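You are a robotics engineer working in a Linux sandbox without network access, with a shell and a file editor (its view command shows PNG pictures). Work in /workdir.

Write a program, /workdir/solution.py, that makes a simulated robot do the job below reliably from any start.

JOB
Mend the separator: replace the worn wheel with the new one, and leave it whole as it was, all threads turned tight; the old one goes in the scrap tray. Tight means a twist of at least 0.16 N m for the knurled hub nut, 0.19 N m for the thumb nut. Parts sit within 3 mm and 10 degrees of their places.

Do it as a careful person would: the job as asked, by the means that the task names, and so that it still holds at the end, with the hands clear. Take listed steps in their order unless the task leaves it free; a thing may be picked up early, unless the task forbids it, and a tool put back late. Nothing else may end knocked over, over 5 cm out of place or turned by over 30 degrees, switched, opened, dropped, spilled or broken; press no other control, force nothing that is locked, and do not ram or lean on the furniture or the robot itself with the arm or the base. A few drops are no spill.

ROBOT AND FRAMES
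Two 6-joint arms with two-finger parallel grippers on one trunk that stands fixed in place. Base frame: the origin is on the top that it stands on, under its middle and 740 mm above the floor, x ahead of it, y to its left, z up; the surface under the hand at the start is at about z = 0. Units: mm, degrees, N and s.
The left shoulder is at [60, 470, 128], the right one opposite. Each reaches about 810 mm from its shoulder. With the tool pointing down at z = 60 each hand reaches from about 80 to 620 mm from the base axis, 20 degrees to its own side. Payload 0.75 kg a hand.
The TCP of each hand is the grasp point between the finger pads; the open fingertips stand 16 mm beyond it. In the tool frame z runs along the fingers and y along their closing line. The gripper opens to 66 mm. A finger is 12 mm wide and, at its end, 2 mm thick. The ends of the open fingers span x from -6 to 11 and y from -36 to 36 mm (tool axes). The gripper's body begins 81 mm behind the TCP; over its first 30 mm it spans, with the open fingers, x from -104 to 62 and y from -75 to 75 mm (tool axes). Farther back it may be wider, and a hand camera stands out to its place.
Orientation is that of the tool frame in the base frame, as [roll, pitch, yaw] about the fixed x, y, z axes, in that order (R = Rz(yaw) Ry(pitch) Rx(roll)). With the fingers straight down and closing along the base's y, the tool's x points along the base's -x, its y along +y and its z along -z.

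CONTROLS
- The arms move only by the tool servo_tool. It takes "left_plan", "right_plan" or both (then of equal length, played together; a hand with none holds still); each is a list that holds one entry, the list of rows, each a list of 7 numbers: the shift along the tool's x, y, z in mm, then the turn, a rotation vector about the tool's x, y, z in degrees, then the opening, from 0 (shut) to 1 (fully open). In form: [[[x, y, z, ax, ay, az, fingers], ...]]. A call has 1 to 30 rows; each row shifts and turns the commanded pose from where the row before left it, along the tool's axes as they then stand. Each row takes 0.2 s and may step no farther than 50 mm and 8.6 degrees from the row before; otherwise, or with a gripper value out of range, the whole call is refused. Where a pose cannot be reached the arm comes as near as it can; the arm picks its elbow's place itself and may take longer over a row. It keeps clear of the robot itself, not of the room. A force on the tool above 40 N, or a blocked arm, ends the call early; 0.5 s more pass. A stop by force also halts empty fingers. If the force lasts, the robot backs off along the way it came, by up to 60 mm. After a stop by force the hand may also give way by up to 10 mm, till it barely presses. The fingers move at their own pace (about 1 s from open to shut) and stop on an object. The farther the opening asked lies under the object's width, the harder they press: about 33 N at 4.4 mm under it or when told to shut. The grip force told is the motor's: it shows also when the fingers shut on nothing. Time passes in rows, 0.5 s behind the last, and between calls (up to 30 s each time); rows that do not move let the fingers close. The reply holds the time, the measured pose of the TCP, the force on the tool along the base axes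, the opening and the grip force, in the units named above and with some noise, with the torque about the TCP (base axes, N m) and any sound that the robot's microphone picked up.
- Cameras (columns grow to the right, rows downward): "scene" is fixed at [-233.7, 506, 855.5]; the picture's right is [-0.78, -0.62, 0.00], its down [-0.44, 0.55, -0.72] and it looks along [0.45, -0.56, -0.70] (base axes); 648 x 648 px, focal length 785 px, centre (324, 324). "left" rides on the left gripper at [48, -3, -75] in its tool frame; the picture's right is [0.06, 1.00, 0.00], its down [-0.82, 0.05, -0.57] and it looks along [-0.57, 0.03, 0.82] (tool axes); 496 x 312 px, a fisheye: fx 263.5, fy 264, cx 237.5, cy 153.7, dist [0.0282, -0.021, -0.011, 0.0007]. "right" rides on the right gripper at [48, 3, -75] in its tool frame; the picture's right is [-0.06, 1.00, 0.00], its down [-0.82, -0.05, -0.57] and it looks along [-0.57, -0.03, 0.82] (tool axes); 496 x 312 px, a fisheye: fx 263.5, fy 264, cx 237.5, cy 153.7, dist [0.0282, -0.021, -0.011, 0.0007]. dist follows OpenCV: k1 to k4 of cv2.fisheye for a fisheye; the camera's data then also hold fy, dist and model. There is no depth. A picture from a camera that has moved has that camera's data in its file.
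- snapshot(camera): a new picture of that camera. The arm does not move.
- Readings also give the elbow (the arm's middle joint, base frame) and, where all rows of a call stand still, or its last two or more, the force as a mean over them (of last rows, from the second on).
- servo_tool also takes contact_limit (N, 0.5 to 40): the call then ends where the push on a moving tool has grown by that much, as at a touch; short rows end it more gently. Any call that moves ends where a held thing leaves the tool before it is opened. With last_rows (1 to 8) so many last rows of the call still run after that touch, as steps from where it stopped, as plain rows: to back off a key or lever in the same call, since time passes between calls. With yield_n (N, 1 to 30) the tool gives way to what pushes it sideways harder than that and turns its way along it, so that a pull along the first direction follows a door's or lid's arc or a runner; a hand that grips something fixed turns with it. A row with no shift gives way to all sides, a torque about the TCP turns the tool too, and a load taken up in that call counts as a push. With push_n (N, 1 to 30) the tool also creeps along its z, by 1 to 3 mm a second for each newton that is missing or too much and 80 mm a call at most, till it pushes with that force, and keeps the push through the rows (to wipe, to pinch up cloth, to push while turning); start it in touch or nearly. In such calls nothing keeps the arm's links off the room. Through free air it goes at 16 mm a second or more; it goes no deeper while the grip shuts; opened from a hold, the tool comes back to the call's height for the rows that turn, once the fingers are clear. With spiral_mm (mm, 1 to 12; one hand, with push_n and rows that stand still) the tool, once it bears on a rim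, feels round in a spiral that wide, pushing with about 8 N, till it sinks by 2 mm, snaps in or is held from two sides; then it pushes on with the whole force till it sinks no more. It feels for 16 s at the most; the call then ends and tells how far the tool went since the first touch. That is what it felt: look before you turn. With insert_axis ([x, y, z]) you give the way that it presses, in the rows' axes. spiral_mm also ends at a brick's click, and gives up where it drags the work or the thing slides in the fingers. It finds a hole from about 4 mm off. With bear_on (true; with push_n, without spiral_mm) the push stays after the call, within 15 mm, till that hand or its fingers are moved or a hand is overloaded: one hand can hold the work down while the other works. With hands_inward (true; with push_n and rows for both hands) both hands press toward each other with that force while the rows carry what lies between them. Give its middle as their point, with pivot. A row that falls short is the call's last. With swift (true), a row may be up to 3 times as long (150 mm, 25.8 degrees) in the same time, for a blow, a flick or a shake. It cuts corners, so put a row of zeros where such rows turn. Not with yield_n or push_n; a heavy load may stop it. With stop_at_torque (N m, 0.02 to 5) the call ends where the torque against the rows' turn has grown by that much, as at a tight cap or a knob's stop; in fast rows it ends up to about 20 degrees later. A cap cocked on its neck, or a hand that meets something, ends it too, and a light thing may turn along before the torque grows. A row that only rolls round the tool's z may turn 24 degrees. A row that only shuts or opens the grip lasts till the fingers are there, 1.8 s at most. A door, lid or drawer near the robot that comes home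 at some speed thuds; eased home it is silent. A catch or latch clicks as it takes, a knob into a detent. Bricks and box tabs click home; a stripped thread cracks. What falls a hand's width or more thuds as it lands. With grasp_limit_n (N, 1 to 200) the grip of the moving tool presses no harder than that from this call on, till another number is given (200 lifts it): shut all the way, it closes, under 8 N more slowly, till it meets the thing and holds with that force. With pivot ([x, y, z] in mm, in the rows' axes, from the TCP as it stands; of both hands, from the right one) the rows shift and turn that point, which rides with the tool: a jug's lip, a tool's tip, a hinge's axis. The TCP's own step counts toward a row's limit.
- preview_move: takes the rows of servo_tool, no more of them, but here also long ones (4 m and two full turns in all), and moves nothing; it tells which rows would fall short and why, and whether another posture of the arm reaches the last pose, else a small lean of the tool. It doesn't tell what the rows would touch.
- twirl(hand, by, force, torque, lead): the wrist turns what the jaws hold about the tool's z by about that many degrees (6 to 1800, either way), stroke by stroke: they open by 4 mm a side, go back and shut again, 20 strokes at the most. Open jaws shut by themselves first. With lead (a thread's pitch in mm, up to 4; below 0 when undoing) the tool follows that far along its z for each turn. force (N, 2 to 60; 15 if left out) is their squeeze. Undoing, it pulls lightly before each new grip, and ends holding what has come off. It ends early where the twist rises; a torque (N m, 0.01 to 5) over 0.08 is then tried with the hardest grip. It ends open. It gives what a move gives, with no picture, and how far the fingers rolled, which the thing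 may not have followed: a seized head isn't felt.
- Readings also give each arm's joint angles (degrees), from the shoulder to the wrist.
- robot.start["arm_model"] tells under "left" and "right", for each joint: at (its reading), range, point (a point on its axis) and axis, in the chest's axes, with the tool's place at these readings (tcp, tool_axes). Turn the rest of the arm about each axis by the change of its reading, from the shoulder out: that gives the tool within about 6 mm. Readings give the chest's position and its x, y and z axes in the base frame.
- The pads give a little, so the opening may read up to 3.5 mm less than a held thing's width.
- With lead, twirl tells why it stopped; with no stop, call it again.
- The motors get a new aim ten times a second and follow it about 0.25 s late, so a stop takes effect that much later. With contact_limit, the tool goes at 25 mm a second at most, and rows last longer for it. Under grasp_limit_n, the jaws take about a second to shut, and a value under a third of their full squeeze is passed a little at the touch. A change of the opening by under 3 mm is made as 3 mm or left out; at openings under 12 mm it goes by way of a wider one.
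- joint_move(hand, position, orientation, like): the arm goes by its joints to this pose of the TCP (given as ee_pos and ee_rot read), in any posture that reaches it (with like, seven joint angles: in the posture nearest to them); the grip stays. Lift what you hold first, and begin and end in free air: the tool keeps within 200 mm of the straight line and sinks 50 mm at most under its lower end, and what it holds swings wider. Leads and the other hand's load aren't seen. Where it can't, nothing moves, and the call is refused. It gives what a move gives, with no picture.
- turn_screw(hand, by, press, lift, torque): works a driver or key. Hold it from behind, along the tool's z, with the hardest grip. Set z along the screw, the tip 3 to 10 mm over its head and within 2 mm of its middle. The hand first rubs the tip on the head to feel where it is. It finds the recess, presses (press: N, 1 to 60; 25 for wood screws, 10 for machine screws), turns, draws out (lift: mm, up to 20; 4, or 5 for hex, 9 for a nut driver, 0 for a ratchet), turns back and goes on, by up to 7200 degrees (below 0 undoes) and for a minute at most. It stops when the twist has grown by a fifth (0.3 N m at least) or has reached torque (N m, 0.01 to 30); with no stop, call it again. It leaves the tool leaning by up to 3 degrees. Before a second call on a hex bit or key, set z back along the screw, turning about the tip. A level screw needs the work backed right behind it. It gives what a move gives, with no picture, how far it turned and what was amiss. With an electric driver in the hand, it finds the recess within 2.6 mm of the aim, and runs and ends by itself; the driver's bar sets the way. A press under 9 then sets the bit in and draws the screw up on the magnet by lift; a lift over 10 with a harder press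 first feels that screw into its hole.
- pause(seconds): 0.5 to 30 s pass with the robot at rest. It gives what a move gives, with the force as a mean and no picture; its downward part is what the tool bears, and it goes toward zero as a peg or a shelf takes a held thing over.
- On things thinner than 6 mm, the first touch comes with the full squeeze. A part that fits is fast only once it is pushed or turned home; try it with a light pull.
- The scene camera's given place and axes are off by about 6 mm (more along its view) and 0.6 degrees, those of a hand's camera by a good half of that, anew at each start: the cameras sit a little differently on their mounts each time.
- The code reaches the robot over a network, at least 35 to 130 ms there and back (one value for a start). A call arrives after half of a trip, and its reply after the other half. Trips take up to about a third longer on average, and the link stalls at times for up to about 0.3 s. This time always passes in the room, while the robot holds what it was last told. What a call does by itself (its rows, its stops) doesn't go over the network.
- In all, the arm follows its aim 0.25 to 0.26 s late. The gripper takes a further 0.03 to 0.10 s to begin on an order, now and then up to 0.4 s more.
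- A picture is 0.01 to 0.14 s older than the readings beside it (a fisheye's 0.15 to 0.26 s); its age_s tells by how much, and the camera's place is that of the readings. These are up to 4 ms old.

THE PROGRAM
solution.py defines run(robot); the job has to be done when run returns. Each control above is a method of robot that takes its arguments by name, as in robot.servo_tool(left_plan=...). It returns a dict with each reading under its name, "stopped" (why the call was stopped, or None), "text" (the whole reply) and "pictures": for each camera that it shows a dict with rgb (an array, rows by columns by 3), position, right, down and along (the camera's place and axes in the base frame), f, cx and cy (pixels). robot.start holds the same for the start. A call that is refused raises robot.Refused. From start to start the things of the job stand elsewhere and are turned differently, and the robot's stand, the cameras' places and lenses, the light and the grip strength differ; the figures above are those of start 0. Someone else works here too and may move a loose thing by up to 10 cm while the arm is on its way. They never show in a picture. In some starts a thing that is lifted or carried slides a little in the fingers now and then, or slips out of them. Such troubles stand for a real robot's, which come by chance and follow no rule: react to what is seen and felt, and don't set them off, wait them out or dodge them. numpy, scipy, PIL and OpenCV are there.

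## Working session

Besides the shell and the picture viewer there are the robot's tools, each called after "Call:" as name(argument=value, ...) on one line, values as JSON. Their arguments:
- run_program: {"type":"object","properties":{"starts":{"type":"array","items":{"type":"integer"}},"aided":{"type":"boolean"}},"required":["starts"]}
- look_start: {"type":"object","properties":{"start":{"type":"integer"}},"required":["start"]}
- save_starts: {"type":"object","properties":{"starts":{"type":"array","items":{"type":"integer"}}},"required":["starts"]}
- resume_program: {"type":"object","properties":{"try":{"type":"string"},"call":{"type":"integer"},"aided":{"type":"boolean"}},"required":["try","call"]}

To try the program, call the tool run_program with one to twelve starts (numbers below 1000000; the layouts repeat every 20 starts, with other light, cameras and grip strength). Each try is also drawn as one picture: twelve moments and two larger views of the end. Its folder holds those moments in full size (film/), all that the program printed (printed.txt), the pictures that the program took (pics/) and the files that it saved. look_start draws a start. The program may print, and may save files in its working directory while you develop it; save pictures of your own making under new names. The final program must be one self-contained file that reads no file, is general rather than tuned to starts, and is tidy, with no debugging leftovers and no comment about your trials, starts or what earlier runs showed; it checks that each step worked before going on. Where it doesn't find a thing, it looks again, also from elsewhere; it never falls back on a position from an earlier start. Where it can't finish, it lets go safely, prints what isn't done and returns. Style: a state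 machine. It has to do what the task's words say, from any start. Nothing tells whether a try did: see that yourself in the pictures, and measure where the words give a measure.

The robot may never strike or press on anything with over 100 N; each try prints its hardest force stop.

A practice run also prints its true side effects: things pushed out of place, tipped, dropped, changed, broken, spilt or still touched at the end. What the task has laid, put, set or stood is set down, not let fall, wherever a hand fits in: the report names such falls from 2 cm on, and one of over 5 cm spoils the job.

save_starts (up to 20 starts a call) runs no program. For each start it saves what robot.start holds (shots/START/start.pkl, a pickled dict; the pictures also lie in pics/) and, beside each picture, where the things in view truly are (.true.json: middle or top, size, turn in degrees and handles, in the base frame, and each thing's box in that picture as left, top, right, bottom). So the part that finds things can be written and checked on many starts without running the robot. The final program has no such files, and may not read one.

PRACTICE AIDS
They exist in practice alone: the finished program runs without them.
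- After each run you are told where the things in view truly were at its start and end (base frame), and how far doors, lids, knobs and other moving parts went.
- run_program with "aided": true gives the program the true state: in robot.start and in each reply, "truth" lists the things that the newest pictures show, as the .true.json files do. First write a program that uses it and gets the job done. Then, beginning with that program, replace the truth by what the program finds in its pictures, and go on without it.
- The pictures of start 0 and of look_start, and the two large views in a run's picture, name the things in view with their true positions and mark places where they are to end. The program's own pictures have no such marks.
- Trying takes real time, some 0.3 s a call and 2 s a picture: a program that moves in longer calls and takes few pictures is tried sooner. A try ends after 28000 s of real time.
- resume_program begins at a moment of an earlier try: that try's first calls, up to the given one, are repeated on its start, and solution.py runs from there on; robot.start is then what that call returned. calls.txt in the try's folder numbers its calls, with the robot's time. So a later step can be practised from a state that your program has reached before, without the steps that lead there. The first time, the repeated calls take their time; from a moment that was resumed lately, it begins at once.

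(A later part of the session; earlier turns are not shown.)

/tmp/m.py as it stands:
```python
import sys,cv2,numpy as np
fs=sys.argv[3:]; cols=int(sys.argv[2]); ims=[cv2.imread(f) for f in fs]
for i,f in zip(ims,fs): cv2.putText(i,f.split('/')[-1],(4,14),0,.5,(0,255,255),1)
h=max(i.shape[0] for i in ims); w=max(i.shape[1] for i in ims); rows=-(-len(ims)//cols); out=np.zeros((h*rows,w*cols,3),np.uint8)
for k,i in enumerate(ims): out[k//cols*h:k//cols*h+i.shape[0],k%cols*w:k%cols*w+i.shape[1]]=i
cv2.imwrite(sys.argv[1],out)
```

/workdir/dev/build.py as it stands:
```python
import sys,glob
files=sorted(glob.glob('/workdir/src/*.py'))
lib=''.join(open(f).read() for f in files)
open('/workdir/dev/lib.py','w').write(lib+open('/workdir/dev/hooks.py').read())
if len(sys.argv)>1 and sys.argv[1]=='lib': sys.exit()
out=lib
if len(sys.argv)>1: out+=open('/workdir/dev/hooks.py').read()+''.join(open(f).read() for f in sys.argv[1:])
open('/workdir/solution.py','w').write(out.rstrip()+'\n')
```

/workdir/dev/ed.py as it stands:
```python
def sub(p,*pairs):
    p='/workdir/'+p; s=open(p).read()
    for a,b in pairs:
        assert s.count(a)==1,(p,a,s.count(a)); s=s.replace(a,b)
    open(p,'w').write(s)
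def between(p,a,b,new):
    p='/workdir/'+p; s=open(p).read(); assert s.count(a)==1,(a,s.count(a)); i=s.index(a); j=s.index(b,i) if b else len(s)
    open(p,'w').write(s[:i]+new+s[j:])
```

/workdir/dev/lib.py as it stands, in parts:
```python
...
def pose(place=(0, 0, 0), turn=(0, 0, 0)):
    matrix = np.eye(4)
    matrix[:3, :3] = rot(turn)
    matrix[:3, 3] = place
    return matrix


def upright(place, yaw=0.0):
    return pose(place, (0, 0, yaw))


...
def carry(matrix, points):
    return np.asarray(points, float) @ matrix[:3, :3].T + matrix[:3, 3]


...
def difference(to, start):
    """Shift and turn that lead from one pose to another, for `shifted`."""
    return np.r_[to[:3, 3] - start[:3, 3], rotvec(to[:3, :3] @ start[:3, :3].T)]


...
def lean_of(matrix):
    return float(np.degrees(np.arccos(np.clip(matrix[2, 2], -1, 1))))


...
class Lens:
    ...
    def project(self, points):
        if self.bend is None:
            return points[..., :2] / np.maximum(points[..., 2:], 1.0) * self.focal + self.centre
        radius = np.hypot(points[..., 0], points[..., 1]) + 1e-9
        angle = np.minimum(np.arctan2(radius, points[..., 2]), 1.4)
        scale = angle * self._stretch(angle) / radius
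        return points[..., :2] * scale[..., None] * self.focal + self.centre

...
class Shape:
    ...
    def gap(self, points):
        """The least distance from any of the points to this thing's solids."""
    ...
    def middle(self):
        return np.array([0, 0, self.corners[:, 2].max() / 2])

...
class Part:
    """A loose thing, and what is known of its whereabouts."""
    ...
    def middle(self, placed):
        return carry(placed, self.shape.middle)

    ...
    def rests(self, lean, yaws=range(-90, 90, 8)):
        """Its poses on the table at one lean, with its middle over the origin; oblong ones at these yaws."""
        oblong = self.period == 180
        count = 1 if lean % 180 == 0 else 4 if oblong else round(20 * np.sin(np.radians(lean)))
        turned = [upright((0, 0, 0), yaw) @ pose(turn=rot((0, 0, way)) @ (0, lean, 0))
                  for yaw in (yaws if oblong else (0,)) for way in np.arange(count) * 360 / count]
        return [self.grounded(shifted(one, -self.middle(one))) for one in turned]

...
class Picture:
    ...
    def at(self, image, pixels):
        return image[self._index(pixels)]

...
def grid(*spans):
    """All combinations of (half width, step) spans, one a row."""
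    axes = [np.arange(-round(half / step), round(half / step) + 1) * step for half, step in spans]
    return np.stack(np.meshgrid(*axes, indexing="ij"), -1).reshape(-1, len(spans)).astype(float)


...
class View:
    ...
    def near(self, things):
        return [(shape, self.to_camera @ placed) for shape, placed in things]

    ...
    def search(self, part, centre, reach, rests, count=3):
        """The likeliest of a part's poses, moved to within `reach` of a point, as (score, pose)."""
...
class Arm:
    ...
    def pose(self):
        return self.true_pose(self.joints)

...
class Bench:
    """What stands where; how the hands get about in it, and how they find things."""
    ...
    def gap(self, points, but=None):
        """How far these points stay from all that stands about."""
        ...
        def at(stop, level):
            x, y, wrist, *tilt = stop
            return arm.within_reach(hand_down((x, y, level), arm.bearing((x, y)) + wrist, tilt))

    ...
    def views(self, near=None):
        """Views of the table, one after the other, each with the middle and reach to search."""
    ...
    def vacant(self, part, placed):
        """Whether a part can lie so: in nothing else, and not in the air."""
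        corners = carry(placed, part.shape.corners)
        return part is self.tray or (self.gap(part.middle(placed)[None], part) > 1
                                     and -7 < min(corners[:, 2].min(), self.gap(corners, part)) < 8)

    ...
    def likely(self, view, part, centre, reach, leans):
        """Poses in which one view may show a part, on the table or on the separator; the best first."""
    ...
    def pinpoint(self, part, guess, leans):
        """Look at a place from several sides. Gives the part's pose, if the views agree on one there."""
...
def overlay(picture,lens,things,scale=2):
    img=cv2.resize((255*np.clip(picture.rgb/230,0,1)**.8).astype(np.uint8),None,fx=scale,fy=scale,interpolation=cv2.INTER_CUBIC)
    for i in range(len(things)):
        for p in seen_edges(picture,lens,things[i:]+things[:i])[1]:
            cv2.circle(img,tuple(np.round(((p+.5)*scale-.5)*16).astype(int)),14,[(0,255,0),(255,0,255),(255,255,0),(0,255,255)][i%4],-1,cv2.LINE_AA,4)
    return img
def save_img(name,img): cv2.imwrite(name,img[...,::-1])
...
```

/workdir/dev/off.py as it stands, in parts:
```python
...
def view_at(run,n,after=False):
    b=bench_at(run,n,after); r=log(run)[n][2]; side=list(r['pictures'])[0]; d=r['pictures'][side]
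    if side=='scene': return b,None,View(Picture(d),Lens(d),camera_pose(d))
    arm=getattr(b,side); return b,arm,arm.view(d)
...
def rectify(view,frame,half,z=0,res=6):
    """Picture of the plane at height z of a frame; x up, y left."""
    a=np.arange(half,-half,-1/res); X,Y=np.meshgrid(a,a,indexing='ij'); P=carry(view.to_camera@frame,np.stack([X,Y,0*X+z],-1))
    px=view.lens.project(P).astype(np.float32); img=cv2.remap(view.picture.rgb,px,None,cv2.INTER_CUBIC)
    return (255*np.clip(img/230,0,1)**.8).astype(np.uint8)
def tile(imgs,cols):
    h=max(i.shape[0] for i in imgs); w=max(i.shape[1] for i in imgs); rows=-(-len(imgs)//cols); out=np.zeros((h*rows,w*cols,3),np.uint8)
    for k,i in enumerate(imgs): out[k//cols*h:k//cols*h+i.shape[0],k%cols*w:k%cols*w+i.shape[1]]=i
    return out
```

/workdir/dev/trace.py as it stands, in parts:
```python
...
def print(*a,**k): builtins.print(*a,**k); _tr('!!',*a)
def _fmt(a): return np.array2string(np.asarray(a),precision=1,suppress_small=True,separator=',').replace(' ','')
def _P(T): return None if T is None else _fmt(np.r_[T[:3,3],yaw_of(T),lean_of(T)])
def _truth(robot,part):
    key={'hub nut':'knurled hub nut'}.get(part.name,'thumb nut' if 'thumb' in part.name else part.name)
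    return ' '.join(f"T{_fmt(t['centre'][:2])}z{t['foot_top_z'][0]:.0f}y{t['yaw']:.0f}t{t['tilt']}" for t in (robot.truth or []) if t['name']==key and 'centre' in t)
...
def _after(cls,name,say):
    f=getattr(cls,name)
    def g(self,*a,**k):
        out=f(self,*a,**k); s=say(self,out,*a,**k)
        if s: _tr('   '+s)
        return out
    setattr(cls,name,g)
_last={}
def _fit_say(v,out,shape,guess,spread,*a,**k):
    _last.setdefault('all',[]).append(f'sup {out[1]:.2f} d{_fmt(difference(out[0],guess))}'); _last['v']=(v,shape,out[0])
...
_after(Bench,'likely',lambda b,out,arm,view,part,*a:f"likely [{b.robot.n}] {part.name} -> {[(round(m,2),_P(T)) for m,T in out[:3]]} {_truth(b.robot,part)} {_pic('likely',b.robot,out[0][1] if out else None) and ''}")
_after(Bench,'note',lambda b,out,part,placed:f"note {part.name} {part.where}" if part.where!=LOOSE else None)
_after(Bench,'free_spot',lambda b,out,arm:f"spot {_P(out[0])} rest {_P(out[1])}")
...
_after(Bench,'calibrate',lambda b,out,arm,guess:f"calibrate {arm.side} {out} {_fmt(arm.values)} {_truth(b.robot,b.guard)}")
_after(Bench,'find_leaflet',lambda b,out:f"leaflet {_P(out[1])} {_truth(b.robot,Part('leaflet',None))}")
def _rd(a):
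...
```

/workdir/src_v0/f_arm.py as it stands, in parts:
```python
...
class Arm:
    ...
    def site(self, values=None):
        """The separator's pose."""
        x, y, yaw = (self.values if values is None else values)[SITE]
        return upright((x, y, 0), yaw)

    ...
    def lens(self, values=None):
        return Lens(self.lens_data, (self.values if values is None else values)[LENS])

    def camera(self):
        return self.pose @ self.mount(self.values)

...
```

```bash
cd /workdir && cp dev/leaf.pkl /tmp/leaf.pkl && python3 - <<'E'
import sys; sys.path.insert(0,'dev')
from ed import *
between('dev/trace.py',"def _fit_say(","_after(Bench,'note'",'''_fit_pose=fit_pose
def fit_pose(views,shape,guess,*a,**k):
    out=_fit_pose(views,shape,guess,*a,**k)
    _last.setdefault('all',[]).append(f'sup {out[1]:.2f} d{_fmt(difference(out[0],guess))}'); _last['v']=(views,shape,out[0]); return out
def _pic(tag,robot,shown=None):
    if 'v' in _last:
        vs,shape,P=_last.pop('v'); os.makedirs('seen',exist_ok=True)
        cv2.imwrite(f'seen/{robot.n:03}_{tag}.jpg',np.vstack([overlay(v.picture,v.lens,v.near([(shape,P if shown is None else shown)])) for v in vs])[...,::-1])
    return ' | '.join(_last.pop('all',[])[-4:])
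_after(Bench,'sight',lambda b,out,arm,view,part,reach:f"sight [{b.robot.n}] {arm.side} {part.name} -> {_P(out)} {_truth(b.robot,part)} {_pic('sight',b.robot)}")
_after(Bench,'likely',lambda b,out,view,part,*a:f"likely [{b.robot.n}] {part.name} -> {[_P(T) for T in out[:4]]} {_truth(b.robot,part)} {_pic('likely',b.robot,out[0] if out else None) and ''} cpu {time.process_time():.0f}")
_after(Bench,'pinpoint',lambda b,out,part,guess,*a:f"pinpoint [{b.robot.n}] {part.name} {_P(guess)} -> {_P(out)} {_truth(b.robot,part)} {[s[4:8] for s in _last.get('all',[])]} {_pic('pin',b.robot,out) and ''} cpu {time.process_time():.0f}")
''')
sub('dev/trace.py',("Part('leaflet',None)","Part('leaflet',None,None)"))
E
python3 dev/build.py lib; (timeout 900 dev/py dev/plan_test.py > /tmp/plan.txt 2>&1 &) ; sed -n 1,60p dev/fall.py; timeout 500 dev/py dev/fall_test.py 0 3 > /tmp/fall0.txt 2>&1; cat /tmp/fall0.txt; cat /tmp/plan.txt
```

```text
# rest poses of dropped parts in my own rough model of the bench
from off import *
import mujoco
def geoms(shape):
    s=''
    for x,y,r,lo,hi in shape.drums: s+=f'<geom type="cylinder" size="{r/1e3} {(hi-lo)/2e3}" pos="{x/1e3} {y/1e3} {(hi+lo)/2e3}"/>'
    for lo,hi in shape.boxes: s+='<geom type="box" size="%f %f %f" pos="%f %f %f"/>'%(*((hi-lo)/2e3),*((hi+lo)/2e3))
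    return s
def at(T):
    q=Rotation.from_matrix(T[:3,:3]).as_quat(); return 'pos="%f %f %f" quat="%f %f %f %f"'%(*(T[:3,3]/1e3),q[3],*q[:3])
def fall(b,part,T,v,w):
    xml='<mujoco><option timestep="0.001" cone="elliptic"/><default><geom friction="0.5 0.002 0.0002" condim="6" solref="0.004 0.6" density="3000"/></default><worldbody><geom type="plane" size="2 2 .1"/>'
    for shape,P in b.things(part): xml+=f'<body {at(P)}>{geoms(shape)}</body>'
    xml+=f'<body name="p" {at(T)}><freejoint/>{geoms(part.shape)}</body></worldbody></mujoco>'
    m=mujoco.MjModel.from_xml_string(xml); d=mujoco.MjData(m); d.qvel[:3]=v/1e3; d.qvel[3:]=w
    for k in range(40):
        mujoco.mj_step(m,d,100)
        if k>3 and norm(d.qvel)<.02: break
    P=np.eye(4); P[:3,3]=d.qpos[:3]*1e3; P[:3,:3]=Rotation.from_quat(np.r_[d.qpos[4:7],d.qpos[3]]).as_matrix(); return P
def scene(s,k,rng):
    """Bench of layout s while part k (of wheel+stack) is off and all under it are on."""
    X=230 if s in(5,15,16) else 280 if s in (0,13) else 330
    b=Bench(Fake(pickle.load(open(f'/workdir/shots/{s}/start.pkl','rb'))))
    b.site=upright((X,60,0)); b.fixed+=[(b.base,b.site),(leaflet_shape(),b.site@pickle.load(open('/workdir/dev/leaf.pkl','rb'))[s])]; b.tray.pose=upright((X+10,320,0)); b.tray.where=LOOSE
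    order=[b.wheel,*b.stack]; b.worn.where=SCRAPPED; b.worn.pose=upright((X+10,320,4))
    spots={330:[(-150,-60,0),(-140,100,0),(-40,140,0),(-210,40,-45),(-100,100,0),(-100,40,0)],280:[(-120,-98,0),(-177,2,0),(-38,141,0),(-157,119,-45),(-119,42,0),(-119,-21,0)],230:[(-60,-140,0),(-24,142,0),(-119,17,0),(-164,177,-45),(-85,142,0),(-120,83,0)]}[X]
    for i,p in enumerate(order):
        x,y,a=spots[i]; p.where,p.pose=(SEATED,b.seat(p)) if i<k else (LOOSE,b.site@upright((x,y,0),a))
    return b,order[k]
if __name__=='__main__':
    rng=np.random.default_rng(1); out=[]
    for n in range(360):
        s=int(rng.integers(20)); k=n%6; b,p=scene(s,k,rng); seat=b.seat(p); u=rng.uniform(.35,1)
        way=(seat[:3,3]-p.pose[:3,3])*(1,1,0); z=p.peg+18+(rng.uniform(0,30) if p.peg<100 else 0)
        T=upright(p.pose[:3,3]+u*way+(0,0,z),yaw_of(p.pose)*(1-u))@pose(turn=rng.normal(0,3,3))
        P=fall(b,p,T,unit(way)*rng.uniform(0,160)*rng.choice([-1,1]),rng.normal(0,1,3)); out.append((s,k,P))
    pickle.dump(out,open('/workdir/dev/falls.pkl','wb'))
3 230 wheel guard [-93.  50.  12.] lean 180  no hand gets at the wheel guard 1s
51 280 wheel guard [-75.  14.  15.] lean 135  no hand gets at the wheel guard 1s
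63 330 wheel guard [-177.   36.   15.] lean 135  no hand gets at the wheel guard 1s
93 330 wheel guard [-111.   19.   15.] lean 135  no hand gets at the wheel guard 1s
123 280 wheel guard [-77.  -2.  15.] lean 135  no hand gets at the wheel guard 1s
132 230 new wheel [ -35. -144.   11.] lean 180  r45/55>90>90 l27/30>90>90 l36/30>90>90 l36/30>90>90 l36/30>90>90 endless 38s
141 330 wheel guard [-82.   6.  17.] lean 171  no hand gets at the wheel guard 1s
147 330 wheel guard [-111.   19.   15.] lean 135  no hand gets at the wheel guard 1s
150 230 new wheel [ -41. -103.   11.] lean 180  r45/55>90>90 l39/30>90>90 l36/30>90>90 l36/30>90>90 l36/30>90>90 endless 35s
189 280 wheel guard [-79.  30.  15.] lean 135  no hand gets at the wheel guard 1s
213 330 wheel guard [-180.   42.   15.] lean 135  no hand gets at the wheel guard 1s
228 230 new wheel [-19. -26.  66.] lean 156  l48/55>180>180 r45/55>90>90 l46/30>90>90 l36/30>90>90 l36/30>90>90 endless 26s
237 330 wheel guard [-124.   19.   15.] lean 135  no hand gets at the wheel guard 1s
261 280 wheel guard [-117.   94.   15.] lean 135  no hand gets at the wheel guard 1s
318 230 new wheel [ -30. -133.   13.] lean 173  r45/55>90>90 l46/30>90>90 l36/30>90>90 l36/30>90>90 l36/30>90>90 endless 31s
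('el guard', 'FAIL') 11
('el guard', 'ok0') 2
('el guard', 'ok1') 39
('el guard', 'ok2') 8
('ew wheel', 'FAIL') 4
('ew wheel', 'ok0') 9
('ew wheel', 'ok1') 27
('ew wheel', 'ok2') 20
0 loose [-120   40]l [-100  100]l [-200   80]l [-120  -20]l [-60 140]l ok 13s
1 loose [-120   40]l [-120  -20]l [-140  120]l [-180   40]l [-120  -80]l ok 10s
2 loose [-120   40]l [-120  100]l [-200   80]l [-60 140]l [-120  160]l ok 18s
3 loose [-120   60]l [-100  120]l [-220   80]l [-120  -60]l [-40 140]l ok 20s
4 astray r t0->[-120   20]l [-120  100]l [-180   60]l [-180  -60]l [-60 140]l [-120  160]l ok 22s
5 astray r t0->[-120 -100]l [-120   60]l [-100  120]l [-160  180]l [-120    0]l [-40 140]l ok 24s
6 astray l t0->[-120   40]l [-100  120]l [-120  -40]l [-220   40]l [-160  140]l [-40 140]l ok 20s
7 loose [-120    0]l [-80 140]l [-220   40]l [-120  -60]l [  0 140]l ok 16s
8 astray r t0->[-120   20]l [-120  100]l [-180   60]l [-180  -60]l [-60 140]l [-120  160]l ok 22s
9 astray r t0->[-120   20]l [-120  100]l [-180   60]l [-180  -60]l [-60 140]l [-120  160]l ok 20s
10 astray r t0->[-120   20]l [-120  100]l [-180   60]l [-180  -60]l [-60 140]l [-120  160]l ok 18s
11 astray r t0->[-120   20]l [-120  100]l [-180   60]l [-180  -60]l [-60 140]l [-120  160]l ok 17s
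12 astray r t0->[-120   20]l [-120  100]l [-180   60]l [-180  -60]l [-60 140]l [-120  160]l ok 17s
13 astray r t0->[-120   20]l [-100  100]l [-160   80]l [-160  180]l [-120  -60]l [-40 140]l ok 15s
14 astray r t0->[-120   20]l [-120  100]l [-180   60]l [-180  -60]l [-60 140]l [-120  160]l ok 14s
15 astray l t9->[-119   59]l [-80 140]l [-160  120]l [ -80 -140]l [-140  180]l [  0 140]l ok 18s
16 astray l t0->[-120   60]l [-80 140]l [-160  120]l [ -80 -140]l [-140  180]l [  0 140]l ok 22s
17 astray r t0->[-120   20]l [-120  100]l [-180   60]l [-180  -60]l [-60 140]l [-120  160]l ok 21s
```

```bash
cd /workdir && cat /tmp/f3.py; cat /tmp/plan.txt | tail -3
```

```text
from off import *
import time
EP=[('015_start23','worn wheel',[238,240],(214.7,71.4,11),'t11'),('015_start23','worn wheel',[256,258],(214.7,71.4,11),'t11'),
('015_start27','worn wheel',[227,229],(300,108,60),'t180'),('015_start25','new wheel',[274,276],(250,90,70),'t138'),
('015_start26','left thumb nut',[536,538,542],(325,112,128),'t42'),
('015_start21','hub nut',[418,420],(372,63,70),'FALSE'),('015_start21','new wheel',[243,245],(216,51,11),'t180'),
('015_start20','spacer collar',[300,302],(184,58,12),'t90'),('015_start26','spacer collar',[289,291],(322,222,12),'t90'),
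('015_start20','right thumb nut',[462,466],(197,25,8),'t180'),('014_start3','hub nut',[271,273],(284,202,8),'t0'),('014_start4','hub nut',[215,217],(208,-22,8),'t0'),
('015_start28','new wheel',[282,284],(144,-68,11),'t180'),('014_start12','new wheel',[271,273],(220,102,11),'t0')]
def rests(part,lean):
    count=1 if lean%180==0 else round(18*np.sin(np.radians(lean)))
    turned=[pose(turn=rot((0,0,way))@(0,lean,0)) for way in np.arange(count)*360/count]
    return [part.grounded(shifted(one,-part.middle(one))) for one in turned]
for run,name,ns,c,what in EP:
    V=[view_at(run,n) for n in ns]; b=V[0][0]; views=[v[2] for v in V if v[1]]
    part=[p for p in b.parts if p.name==name][0]; shape=part.shape if not part.plain else part.plain
    t=time.time(); c=np.array(c,float)+(5,-5,0)
    size=max(norm(carry(v.to_camera,c)) for v in views)/263
    step=1.2+shape.radius/12; blur=round(max(1.4,step/size/1.3),0)
    shifts=grid((20,step),(20,step),(10,5)); found=[]
    for lean in np.arange(0,part.leans[-1]+1,22.5):
        for r in rests(part,lean):
            P=shifted(r,c-part.middle(r)); s=sum(v.scores([(shape,P)],shifts,blur,40,True) for v in views)/len(views)
            found.append((s.max(),shifted(P,shifts[s.argmax()])))
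    found.sort(key=lambda e:-e[0]); t1=time.time()-t; out=[]
    for s,P in found[:8]:
        F,sup=fit_pose(views,shape,P,(4,4,4,12,12,10),b.things(part),pivot=pose(part.middle(P)),reaches=(7,5,4,3,2,2))
        out.append((sup,sum(v.scores([(shape,F),*b.things(part)],grid((1,1),(1,1),(0,1))).max() for v in views)/len(views),s,F))
    print(run,name,ns,len(views),what,f'blur {blur} t {t1:.1f}+{time.time()-t-t1:.1f}')
    for sup,s2,s,F in sorted(out,key=lambda e:-e[0]-e[1])[:4]: print(f'    sup {sup:.2f} fine {s2:.2f} coarse {s:.2f}',part.middle(F).round(1),f'lean {lean_of(F):.0f} low {carry(F,shape.corners)[:,2].min():.1f}',b.vacant(part,F))
17 astray r t0->[-120   20]l [-120  100]l [-180   60]l [-180  -60]l [-60 140]l [-120  160]l ok 21s
18 loose [-120   80]l [-80 140]l [-200  120]l [-120  -60]l [  0 140]l ok 15s
19 astray r t0->[-120   20]l [-120  100]l [-180   60]l [-180  -60]l [-60 140]l [-120  160]l ok 18s
```

```bash
cd /workdir && cat > dev/pin_test.py <<'E'
from off import *
import time
EP=[('015_start23','worn wheel',[238,240],(214.7,71.4,11),'t11'),('015_start23','worn wheel',[256,258],(214.7,71.4,11),'t11'),
('015_start27','worn wheel',[227,229],(300,108,60),'t180'),('015_start25','new wheel',[274,276],(250,90,70),'t138'),
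('015_start26','left thumb nut',[536,538,542],(325,112,128),'t42'),
('015_start21','hub nut',[418,420],(372,63,70),'FALSE'),('015_start21','new wheel',[243,245],(216,51,11),'t180'),
('015_start20','spacer collar',[300,302],(184,58,12),'t90'),('015_start26','spacer collar',[289,291],(322,222,12),'t90'),
('015_start20','right thumb nut',[462,466],(197,25,8),'t180'),('014_start3','hub nut',[271,273],(284,202,8),'t0'),('014_start4','hub nut',[215,217],(208,-22,8),'t0'),
('015_start28','new wheel',[282,284],(144,-68,11),'t180'),('014_start12','new wheel',[271,273],(220,102,11),'t0')]
for run,name,ns,c,what in EP:
    V=[view_at(run,n) for n in ns]; b=V[0][0]; views=[v[2] for v in V if v[1]]
    part=[p for p in b.parts if p.name==name][0]; b.looks=lambda *a:iter(views); b.left.calibrated=b.right.calibrated=True
    t=time.time(); c=np.array(c,float)
    L=b.likely(views[0],part,part.pose[:3,3]*(1,1,0),170,part.leans); t1=time.time()-t
    print(run,name,ns,what,c,'likely',[part.middle(P).round().tolist()+[round(lean_of(P))] for P in L[:4]],f'{t1:.1f}s')
    g=upright(c+(5,-5,0)-part.shape.middle); t=time.time()
    P=b.pinpoint(part,g,np.arange(0,part.leans[-1]+1,22.5))
    print('     pin',None if P is None else (part.middle(P).round(1),round(lean_of(P))),f'{time.time()-t:.1f}s',flush=True)
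E
dev/py dev/pin_test.py
```

```text
015_start23 worn wheel [238, 240] t11 [214.7  71.4  11. ] likely [[217.0, 73.0, 12.0, 0]] 2.1s
     pin (array([214.4,  72.5,  16.1]), 12) 3.2s
015_start23 worn wheel [256, 258] t11 [214.7  71.4  11. ] likely [[218.0, 74.0, 11.0, 0]] 1.0s
     pin (array([213.3,  72.2,  17.9]), 13) 2.9s
015_start27 worn wheel [227, 229] t180 [300. 108.  60.] likely [[301.0, 108.0, 60.0, 175], [301.0, 109.0, 58.0, 174]] 2.5s
     pin (array([302. , 108.5,  57.6]), 173) 3.2s
015_start25 new wheel [274, 276] t138 [250.  90.  70.] likely [[250.0, 86.0, 68.0, 138], [249.0, 86.0, 71.0, 138]] 2.7s
     pin (array([249.4,  86. ,  69.8]), 138) 3.3s
015_start26 left thumb nut [536, 538, 542] t42 [325. 112. 128.] likely [] 3.0s
     pin (array([327. , 122.1, 127.2]), 43) 9.8s
015_start21 hub nut [418, 420] FALSE [372.  63.  70.] likely [[367.0, 66.0, 75.0, 84], [367.0, 66.0, 75.0, 96], [377.0, 151.0, 8.0, 0]] 10.7s
     pin None 4.1s
015_start21 new wheel [243, 245] t180 [216.  51.  11.] likely [[215.0, 52.0, 11.0, 175], [217.0, 54.0, 17.0, 141], [217.0, 53.0, 12.0, 0]] 1.6s
     pin (array([215.7,  51.4,  10.7]), 178) 5.4s
015_start20 spacer collar [300, 302] t90 [184.  58.  12.] likely [[186.0, 59.0, 12.0, 84]] 0.4s
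     pin (array([187. ,  59.4,  11.4]), 89) 4.6s
015_start26 spacer collar [289, 291] t90 [322. 222.  12.] likely [] 0.2s
     pin (array([319.7, 223.6,  12.2]), 92) 2.6s
015_start20 right thumb nut [462, 466] t180 [197.  25.   8.] likely [[199.0, 26.0, 7.0, 0], [200.0, 26.0, 8.0, 176], [197.0, 25.0, 10.0, 35], [204.0, 23.0, 11.0, 47]] 4.7s
     pin (array([199.6,  26.2,   6.5]), 0) 7.2s
014_start3 hub nut [271, 273] t0 [284. 202.   8.] likely [[286.0, 198.0, 7.0, 0], [329.0, 23.0, 74.0, 99], [329.0, 20.0, 73.0, 36], [322.0, 236.0, 14.0, 88]] 6.5s
     pin (array([286.3, 197.7,   6.9]), 0) 3.4s
014_start4 hub nut [215, 217] t0 [208. -22.   8.] likely [[207.0, -22.0, 7.0, 0], [281.0, 43.0, 72.0, 29], [326.0, 26.0, 74.0, 89], [335.0, 29.0, 64.0, 92]] 7.9s
     pin (array([207.3, -21.8,   6.8]), 0) 2.4s
015_start28 new wheel [282, 284] t180 [144. -68.  11.] likely [[146.0, -71.0, 11.0, 176], [148.0, -72.0, 17.0, 148]] 1.6s
     pin (array([146.4, -71.2,  11.1]), 175) 1.9s
014_start12 new wheel [271, 273] t0 [220. 102.  11.] likely [[221.0, 107.0, 9.0, 0], [221.0, 107.0, 10.0, 178], [220.0, 104.0, 18.0, 149]] 1.7s
     pin (array([221.5, 106.8,   7.9]), 0) 7.5s
```

```bash
cd /workdir && cat > /tmp/p2.py <<'E'
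from off import *
import time
_m=Bench.measure
def measure(s,views,part,g,o):
    out=_m(s,views,part,g,o); print(f'      guess {part.middle(g).round()} l{lean_of(g):.0f} -> {part.middle(out[1]).round(1)} l{lean_of(out[1]):.0f} sup {out[0]:.2f}'); return out
Bench.measure=measure
for run,name,ns,c,what in [('015_start20','right thumb nut',[462,466],(197,25,8),'t180'),('015_start26','left thumb nut',[536,538,542],(325,112,128),'t42')]:
    V=[view_at(run,n) for n in ns]; b=V[0][0]; views=[v[2] for v in V if v[1]]
    part=[p for p in b.parts if p.name==name][0]; b.looks=lambda *a:iter(views); b.left.calibrated=b.right.calibrated=True
    c=np.array(c,float); print(run, part.pose[:3,3], [v.camera[:3,3].round() for v in views])
    if 'left' in name:
        for v in views:
            L=b.likely(v,part,part.pose[:3,3]*(1,1,0),170,part.leans); print('likely',[part.middle(P).round().tolist()+[round(lean_of(P))] for P in L[:4]])
    else: b.pinpoint(part,upright(c+(5,-5,0)-part.shape.middle),np.arange(0,part.leans[-1]+1,22.5))
    save_img(f'/tmp/{run}.png',tile([rectify(v,upright(c),30,0,6) for v in views],3))
E
dev/py /tmp/p2.py; python3 /tmp/m.py /tmp/o.png 1 /tmp/015_start20.png /tmp/015_start26.png
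```

```text
015_start20 [203.48  23.67 142.53] [array([126.,  26., 238.]), array([126.,  28., 287.])]
      guess [200.  27.   8.] l0 -> [199.6  26.2   6.5] l0 sup 0.99
      guess [198.  27.  13.] l0 -> [198.5  26.3  10.8] l0 sup 0.90
      guess [198.  24.  10.] l23 -> [197.8  25.3   7.3] l0 sup 0.91
      guess [195.  27.  15.] l23 -> [198.7  26.4   4.5] l0 sup 0.99
      guess [202.  22.  11.] l45 -> [198.8  25.9   9.7] l9 sup 0.85
      guess [200.  22.  21.] l45 -> [196.2  23.4  20. ] l26 sup 0.60
      guess [200.  27.  12.] l68 -> [200.   27.1  10.9] l62 sup 0.53
      guess [198.  27.  17.] l68 -> [199.8  27.1  11.5] l62 sup 0.53
      guess [195.  27.  12.] l90 -> [197.1  26.2  11. ] l109 sup 0.50
      guess [193.  27.  22.] l90 -> [194.   25.3  21.2] l100 sup 0.37
      guess [195.  27.  14.] l112 -> [196.6  26.5  12. ] l117 sup 0.63
      guess [195.  24.  19.] l112 -> [197.5  24.8  12.1] l119 sup 0.64
      guess [198.  29.  14.] l135 -> [197.9  28.5  13.4] l120 sup 0.59
      guess [198.  29.  19.] l135 -> [198.   28.3  15.9] l126 sup 0.48
      guess [200.  24.  12.] l158 -> [199.1  26.3  10.7] l174 sup 0.94
      guess [200.  27.  17.] l158 -> [198.9  26.3  11.3] l173 sup 0.94
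      guess [200.  27.   8.] l180 -> [200.1  26.3   7.7] l176 sup 0.94
      guess [198.  27.  18.] l180 -> [198.9  26.3  11.1] l174 sup 0.94
015_start26 [333.11 119.72 138.07] [array([259., 117., 293.]), array([331., 194., 293.]), array([241., 102., 298.])]
      guess [397.  35.   8.] l0 -> [396.8  34.5   8. ] l0 sup 0.00
      guess [458.  94.  11.] l47 -> [457.5  95.9  11.2] l54 sup 0.40
      guess [283.  32.  12.] l90 -> [282.6  29.8  12.2] l84 sup 0.35
      guess [394.  37.  12.] l90 -> [394.4  36.9  12.3] l90 sup 0.00
      guess [404.  37.  12.] l90 -> [404.   36.9  12. ] l90 sup 0.00
      guess [397.  35.   8.] l180 -> [396.8  34.5   8. ] l180 sup 0.00
      guess [375.  47.  59.] l0 -> [375.4  47.5  59. ] l0 sup 0.00
      guess [374.  46.  62.] l47 -> [373.6  45.7  62.2] l47 sup 0.00
      guess [374.  49.  62.] l47 -> [373.6  49.3  62.3] l47 sup 0.00
      guess [375.  49.  63.] l90 -> [375.4  49.3  63. ] l90 sup 0.00
      guess [377.  49.  63.] l90 -> [377.2  49.3  63. ] l90 sup 0.00
      guess [368.  51.  63.] l90 -> [368.2  51.1  63.2] l90 sup 0.00
      guess [377.  46.  59.] l180 -> [377.2  45.7  59. ] l180 sup 0.00
      guess [372.  47.  62.] l25 -> [371.8  47.5  61.6] l25 sup 0.00
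      guess [371.  50.  68.] l0 -> [370.8  49.9  68. ] l0 sup 0.00
      guess [371.  50.  71.] l47 -> [370.8  49.9  71.2] l47 sup 0.00
      guess [367.  48.  71.] l47 -> [367.3  48.1  71.2] l47 sup 0.00
      guess [371.  52.  72.] l90 -> [370.8  51.6  72. ] l90 sup 0.00
      guess [369.  53.  72.] l90 -> [369.1  53.3  72. ] l90 sup 0.00
      guess [373.  48.  68.] l180 -> [372.5  48.1  68. ] l180 sup 0.00
      guess [367.  50.  71.] l25 -> [367.3  49.9  70.6] l25 sup 0.00
      guess [383.  51. 128.] l47 -> [383.6  51.9 128.4] l55 sup 0.48
likely []
      guess [344. 153.  11.] l47 -> [342.1 153.9  11. ] l49 sup 0.39
      guess [349. -12.  12.] l90 -> [349.3 -11.9  12.2] l90 sup 0.00
      guess [406.  20.  12.] l90 -> [402.6  21.5  12. ] l92 sup 0.33
      guess [319.  94.  59.] l0 -> [318.7  93.6  59. ] l0 sup 0.06
      guess [319.  88.  62.] l47 -> [319.3  88.1  62.2] l47 sup 0.06
      guess [317. 101.  62.] l47 -> [318.7  98.8  62.6] l47 sup 0.00
      guess [324.  99.  62.] l47 -> [324.3  99.2  62.3] l47 sup 0.00
      guess [315.  99.  63.] l90 -> [316.   99.1  63. ] l90 sup 0.05
      guess [347.  22.  63.] l90 -> [346.9  22.   63.2] l90 sup 0.00
      guess [313.  94.  63.] l90 -> [316.5  93.   63.1] l93 sup 0.00
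      guess [319.  94.  59.] l180 -> [318.7  93.6  59. ] l180 sup 0.00
      guess [317.  92.  62.] l25 -> [318.5  91.7  61.4] l25 sup 0.06
      guess [319.  99.  62.] l25 -> [318.9  98.5  61.8] l25 sup 0.07
      guess [319.  98.  68.] l0 -> [319.6  98.3  68. ] l0 sup 0.06
      guess [319.  91.  71.] l47 -> [320.3  91.4  71.1] l47 sup 0.06
      guess [314.  96.  72.] l90 -> [317.6  96.2  72. ] l92 sup 0.00
      guess [319.  87.  72.] l90 -> [320.5  87.9  72.1] l90 sup 0.00
      guess [319.  98.  68.] l180 -> [319.3  98.3  68. ] l180 sup 0.00
      guess [321. 102.  71.] l25 -> [321.4 101.8  70.6] l25 sup 0.00
      guess [317.  96.  71.] l25 -> [319.5  96.5  70.4] l25 sup 0.06
likely []
      guess [406.  42.   8.] l0 -> [405.9  42.    8. ] l0 sup 0.00
      guess [459.  81.  11.] l47 -> [460.   81.9  11.4] l52 sup 0.51
      guess [374. 143.  11.] l47 -> [375.5 145.   11.3] l46 sup 0.21
      guess [392. 127.  11.] l47 -> [391.8 127.   11.2] l47 sup 0.00
      guess [285.  17.  12.] l90 -> [282.6  19.4  11.9] l89 sup 0.36
      guess [399.  42.  12.] l90 -> [398.5  42.   12.2] l90 sup 0.00
      guess [283.  30.  12.] l90 -> [282.2  29.6  12.3] l81 sup 0.41
      guess [423.  35.   8.] l180 -> [423.1  34.6   8. ] l180 sup 0.00
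      guess [285.  28.   8.] l180 -> [287.9  26.5   8. ] l172 sup 0.42
      guess [382.  52.  59.] l0 -> [382.1  52.4  59. ] l0 sup 0.00
      guess [382.  52.  62.] l47 -> [382.1  52.4  62.2] l47 sup 0.00
      guess [380.  51.  62.] l47 -> [380.2  50.5  62.2] l47 sup 0.00
      guess [376.  56.  62.] l47 -> [376.5  56.1  62.2] l47 sup 0.00
      guess [380.  52.  63.] l90 -> [380.2  52.4  63. ] l90 sup 0.00
      guess [386.  51.  63.] l90 -> [385.8  50.5  63. ] l90 sup 0.00
      guess [382.  58.  63.] l90 -> [382.1  58.   63. ] l90 sup 0.00
      guess [384.  51.  59.] l180 -> [383.9  50.5  59. ] l180 sup 0.00
      guess [378.  52.  62.] l25 -> [378.3  52.4  61.6] l25 sup 0.00
      guess [375.  55.  68.] l0 -> [375.4  54.6  68. ] l0 sup 0.00
      guess [377.  53.  71.] l47 -> [377.2  52.9  71.3] l47 sup 0.00
      guess [375.  56.  71.] l47 -> [375.4  56.4  71.3] l47 sup 0.00
      guess [372.  53.  71.] l47 -> [371.8  52.9  71.2] l47 sup 0.00
      guess [374.  55.  72.] l90 -> [373.6  54.6  72. ] l90 sup 0.00
      guess [381.  53.  72.] l90 -> [380.8  52.9  72. ] l90 sup 0.00
      guess [372.  51.  72.] l90 -> [371.8  51.1  72.2] l90 sup 0.00
      guess [379.  53.  68.] l180 -> [379.   52.9  68. ] l180 sup 0.00
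      guess [375.  55.  71.] l25 -> [375.4  54.6  70.6] l25 sup 0.00
      guess [380.  31. 128.] l47 -> [380.9  31.5 128.5] l52 sup 0.50
likely []
```

View /tmp/o.png

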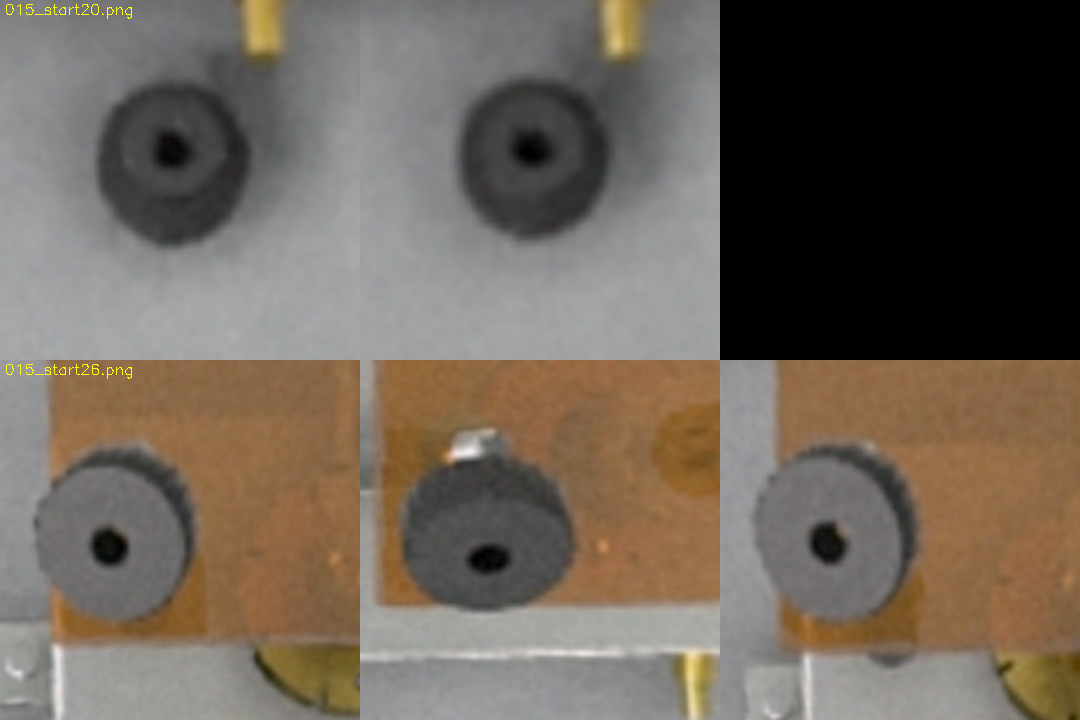

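```bash
cd /workdir && for d in runs/01[0-46]_*; do s=$(grep -h "slipped\|badly\|missed\|stops above\|cocked\|hasn't\|doesn't\|met some\|in the way\|stands" $d/printed.txt | tr '\n' ';' | cut -c1-330); [ -n "$s" ] && echo "$d: $s"; done
```

```text
runs/010_start15: park: the hub nut has slipped out of the fingers;
runs/011_start11: park: the hub nut has slipped out of the fingers;scrap: the worn wheel has slipped out of the fingers;
runs/011_start15: put_on: the new wheel has slipped out of the fingers;
runs/011_start4: start_thread: the right thumb nut hasn't taken its thread;
runs/011_start7: park: the hub nut has slipped out of the fingers;the right thumb nut sits badly in the fingers;put_on: the left thumb nut has slipped out of the fingers;
runs/012_start0: fetch: the fingers met something above the left thumb nut;fetch: the fingers met something above the left thumb nut;fetch: the fingers met something above the left thumb nut;fetch: the fingers met something above the left thumb nut;
runs/012_start1: put_on: the spacer collar stops above its seat;
runs/012_start13: Not done: the worn wheel isn't in the scrap tray; the new wheel isn't on its seat; the hub nut hasn't been turned tight; the right thumb nut hasn't been turned tight; the left thumb nut hasn't been turned tight.;
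runs/012_start16: fetch: the fingers met something above the right thumb nut;fetch: the fingers met something above the right thumb nut;fetch: the fingers met something above the right thumb nut;
runs/012_start18: fetch: the fingers met something above the left thumb nut;put_on: the left thumb nut has slipped out of the fingers;
runs/012_start2: put_on: the new wheel has slipped out of the fingers;the spacer collar sits badly in the fingers;the spacer collar sits badly in the fingers;fetch: the fingers met something above the left thumb nut;fetch: the fingers met something above the left thumb nut;fetch: the fingers met something above the left thumb nut;fetch: the fing
runs/012_start3: fetch: the fingers met something above the left thumb nut;fetch: the fingers met something above the left thumb nut;fetch: the fingers met something above the left thumb nut;fetch: the fingers met something above the left thumb nut;
runs/012_start5: fetch: the fingers met something above the right thumb nut;fetch: the fingers met something above the right thumb nut;
runs/012_start9: Not done: the worn wheel isn't in the scrap tray; the new wheel isn't on its seat; the hub nut hasn't been turned tight; the right thumb nut isn't on its seat; the left thumb nut isn't on its seat.;
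runs/014_start10: the right thumb nut sits badly in the fingers;
runs/014_start12: put_on: the new wheel has slipped out of the fingers;
runs/014_start17: park: the new wheel has slipped out of the fingers;put_on: the new wheel has slipped out of the fingers;
runs/014_start19: put_on: the spacer collar stops above its seat;
runs/014_start3: fetch: the hub nut has slipped out of the fingers;
runs/014_start4: park: the hub nut has slipped out of the fingers;
runs/014_start6: put_on: the spacer collar stops above its seat;put_on: the spacer collar stops above its seat;
runs/016_start40: scrap: the worn wheel has slipped out of the fingers;
runs/016_start41: lift_off: the fingers missed the spacer collar;
runs/016_start45: park: the new wheel has slipped out of the fingers;put_on: the new wheel has slipped out of the fingers;
runs/016_start46: put_on: the wheel guard has slipped out of the fingers;
runs/016_start48: put_on: the hub nut has slipped out of the fingers;
runs/016_start49: park: the new wheel has slipped out of the fingers;
runs/016_start51: fetch: the new wheel has slipped out of the fingers;
```

```bash
cd /workdir && cat > /tmp/p3.py <<'E'
from off import *
run,name,ns,c='015_start26','left thumb nut',[536,538,542],np.array((327,122,127.))
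V=[view_at(run,n) for n in ns]; b=V[0][0]; views=[v[2] for v in V if v[1]]
part=[p for p in b.parts if p.name==name][0]
for v in views:
    px=v.lens.project(carry(v.to_camera,c+grid((6,6),(6,6),(0,1)))); print(v.picture.at(v.picture.channels[0],px).round(),v.picture.at(v.picture.channels[2],px).round())
    for lean in (25,47):
        for s,g in v.search(part,b.site[:3,3]+(0,0,117),80,part.rests(lean)): print(lean,round(s,2),part.middle(g).round(),b.vacant(part,g),b.gap(part.middle(g)[None],part),b.gap(carry(g,part.shape.corners),part))
print([(p.name,p.where) for p in b.parts])
E
dev/py /tmp/p3.py
```

```text
[76. 59. 80. 78. 71. 85. 78. 84. 83.] [ 1. -0.  3.  6. 15.  5.  0.  1.  3.]
25 0.26 [338.  64. 128.] False 0.0 0.0
47 0.33 [383.  51. 128.] True 17.45284970551966 7.667035001331604
47 0.27 [340.  64. 128.] False 0.0 0.0
47 0.25 [338.  62. 128.] False 0.0 0.0
[54.  4. 52. 52. 54. 52. 43. 41. 38.] [ -1. -14.  -2.  -0.   2.   0.   5.   3.   3.]
25 0.42 [343.  22. 128.] False 0.0 0.0
25 0.27 [338.  64. 128.] False 0.0 0.0
47 0.33 [344.  22. 128.] False 0.0 0.0
47 0.31 [343.  69. 128.] False 0.0 0.0
47 0.27 [346.  64. 128.] False 0.0 0.0
[84. 77. 82. 81. 57. 87. 84. 83. 85.] [ 1. -1.  5.  1. 32.  3.  3.  4.  6.]
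25 0.29 [338.  63. 128.] False 0.0 0.0
47 0.35 [380.  31. 128.] True 15.443931804086306 5.5966760487249685
47 0.32 [338.  69. 128.] False 0.0 0.0
[('worn wheel', 'scrapped'), ('new wheel', 'seated'), ('spacer collar', 'seated'), ('hub nut', 'seated'), ('wheel guard', 'seated'), ('right thumb nut', 'seated'), ('left thumb nut', 'lost')]
```

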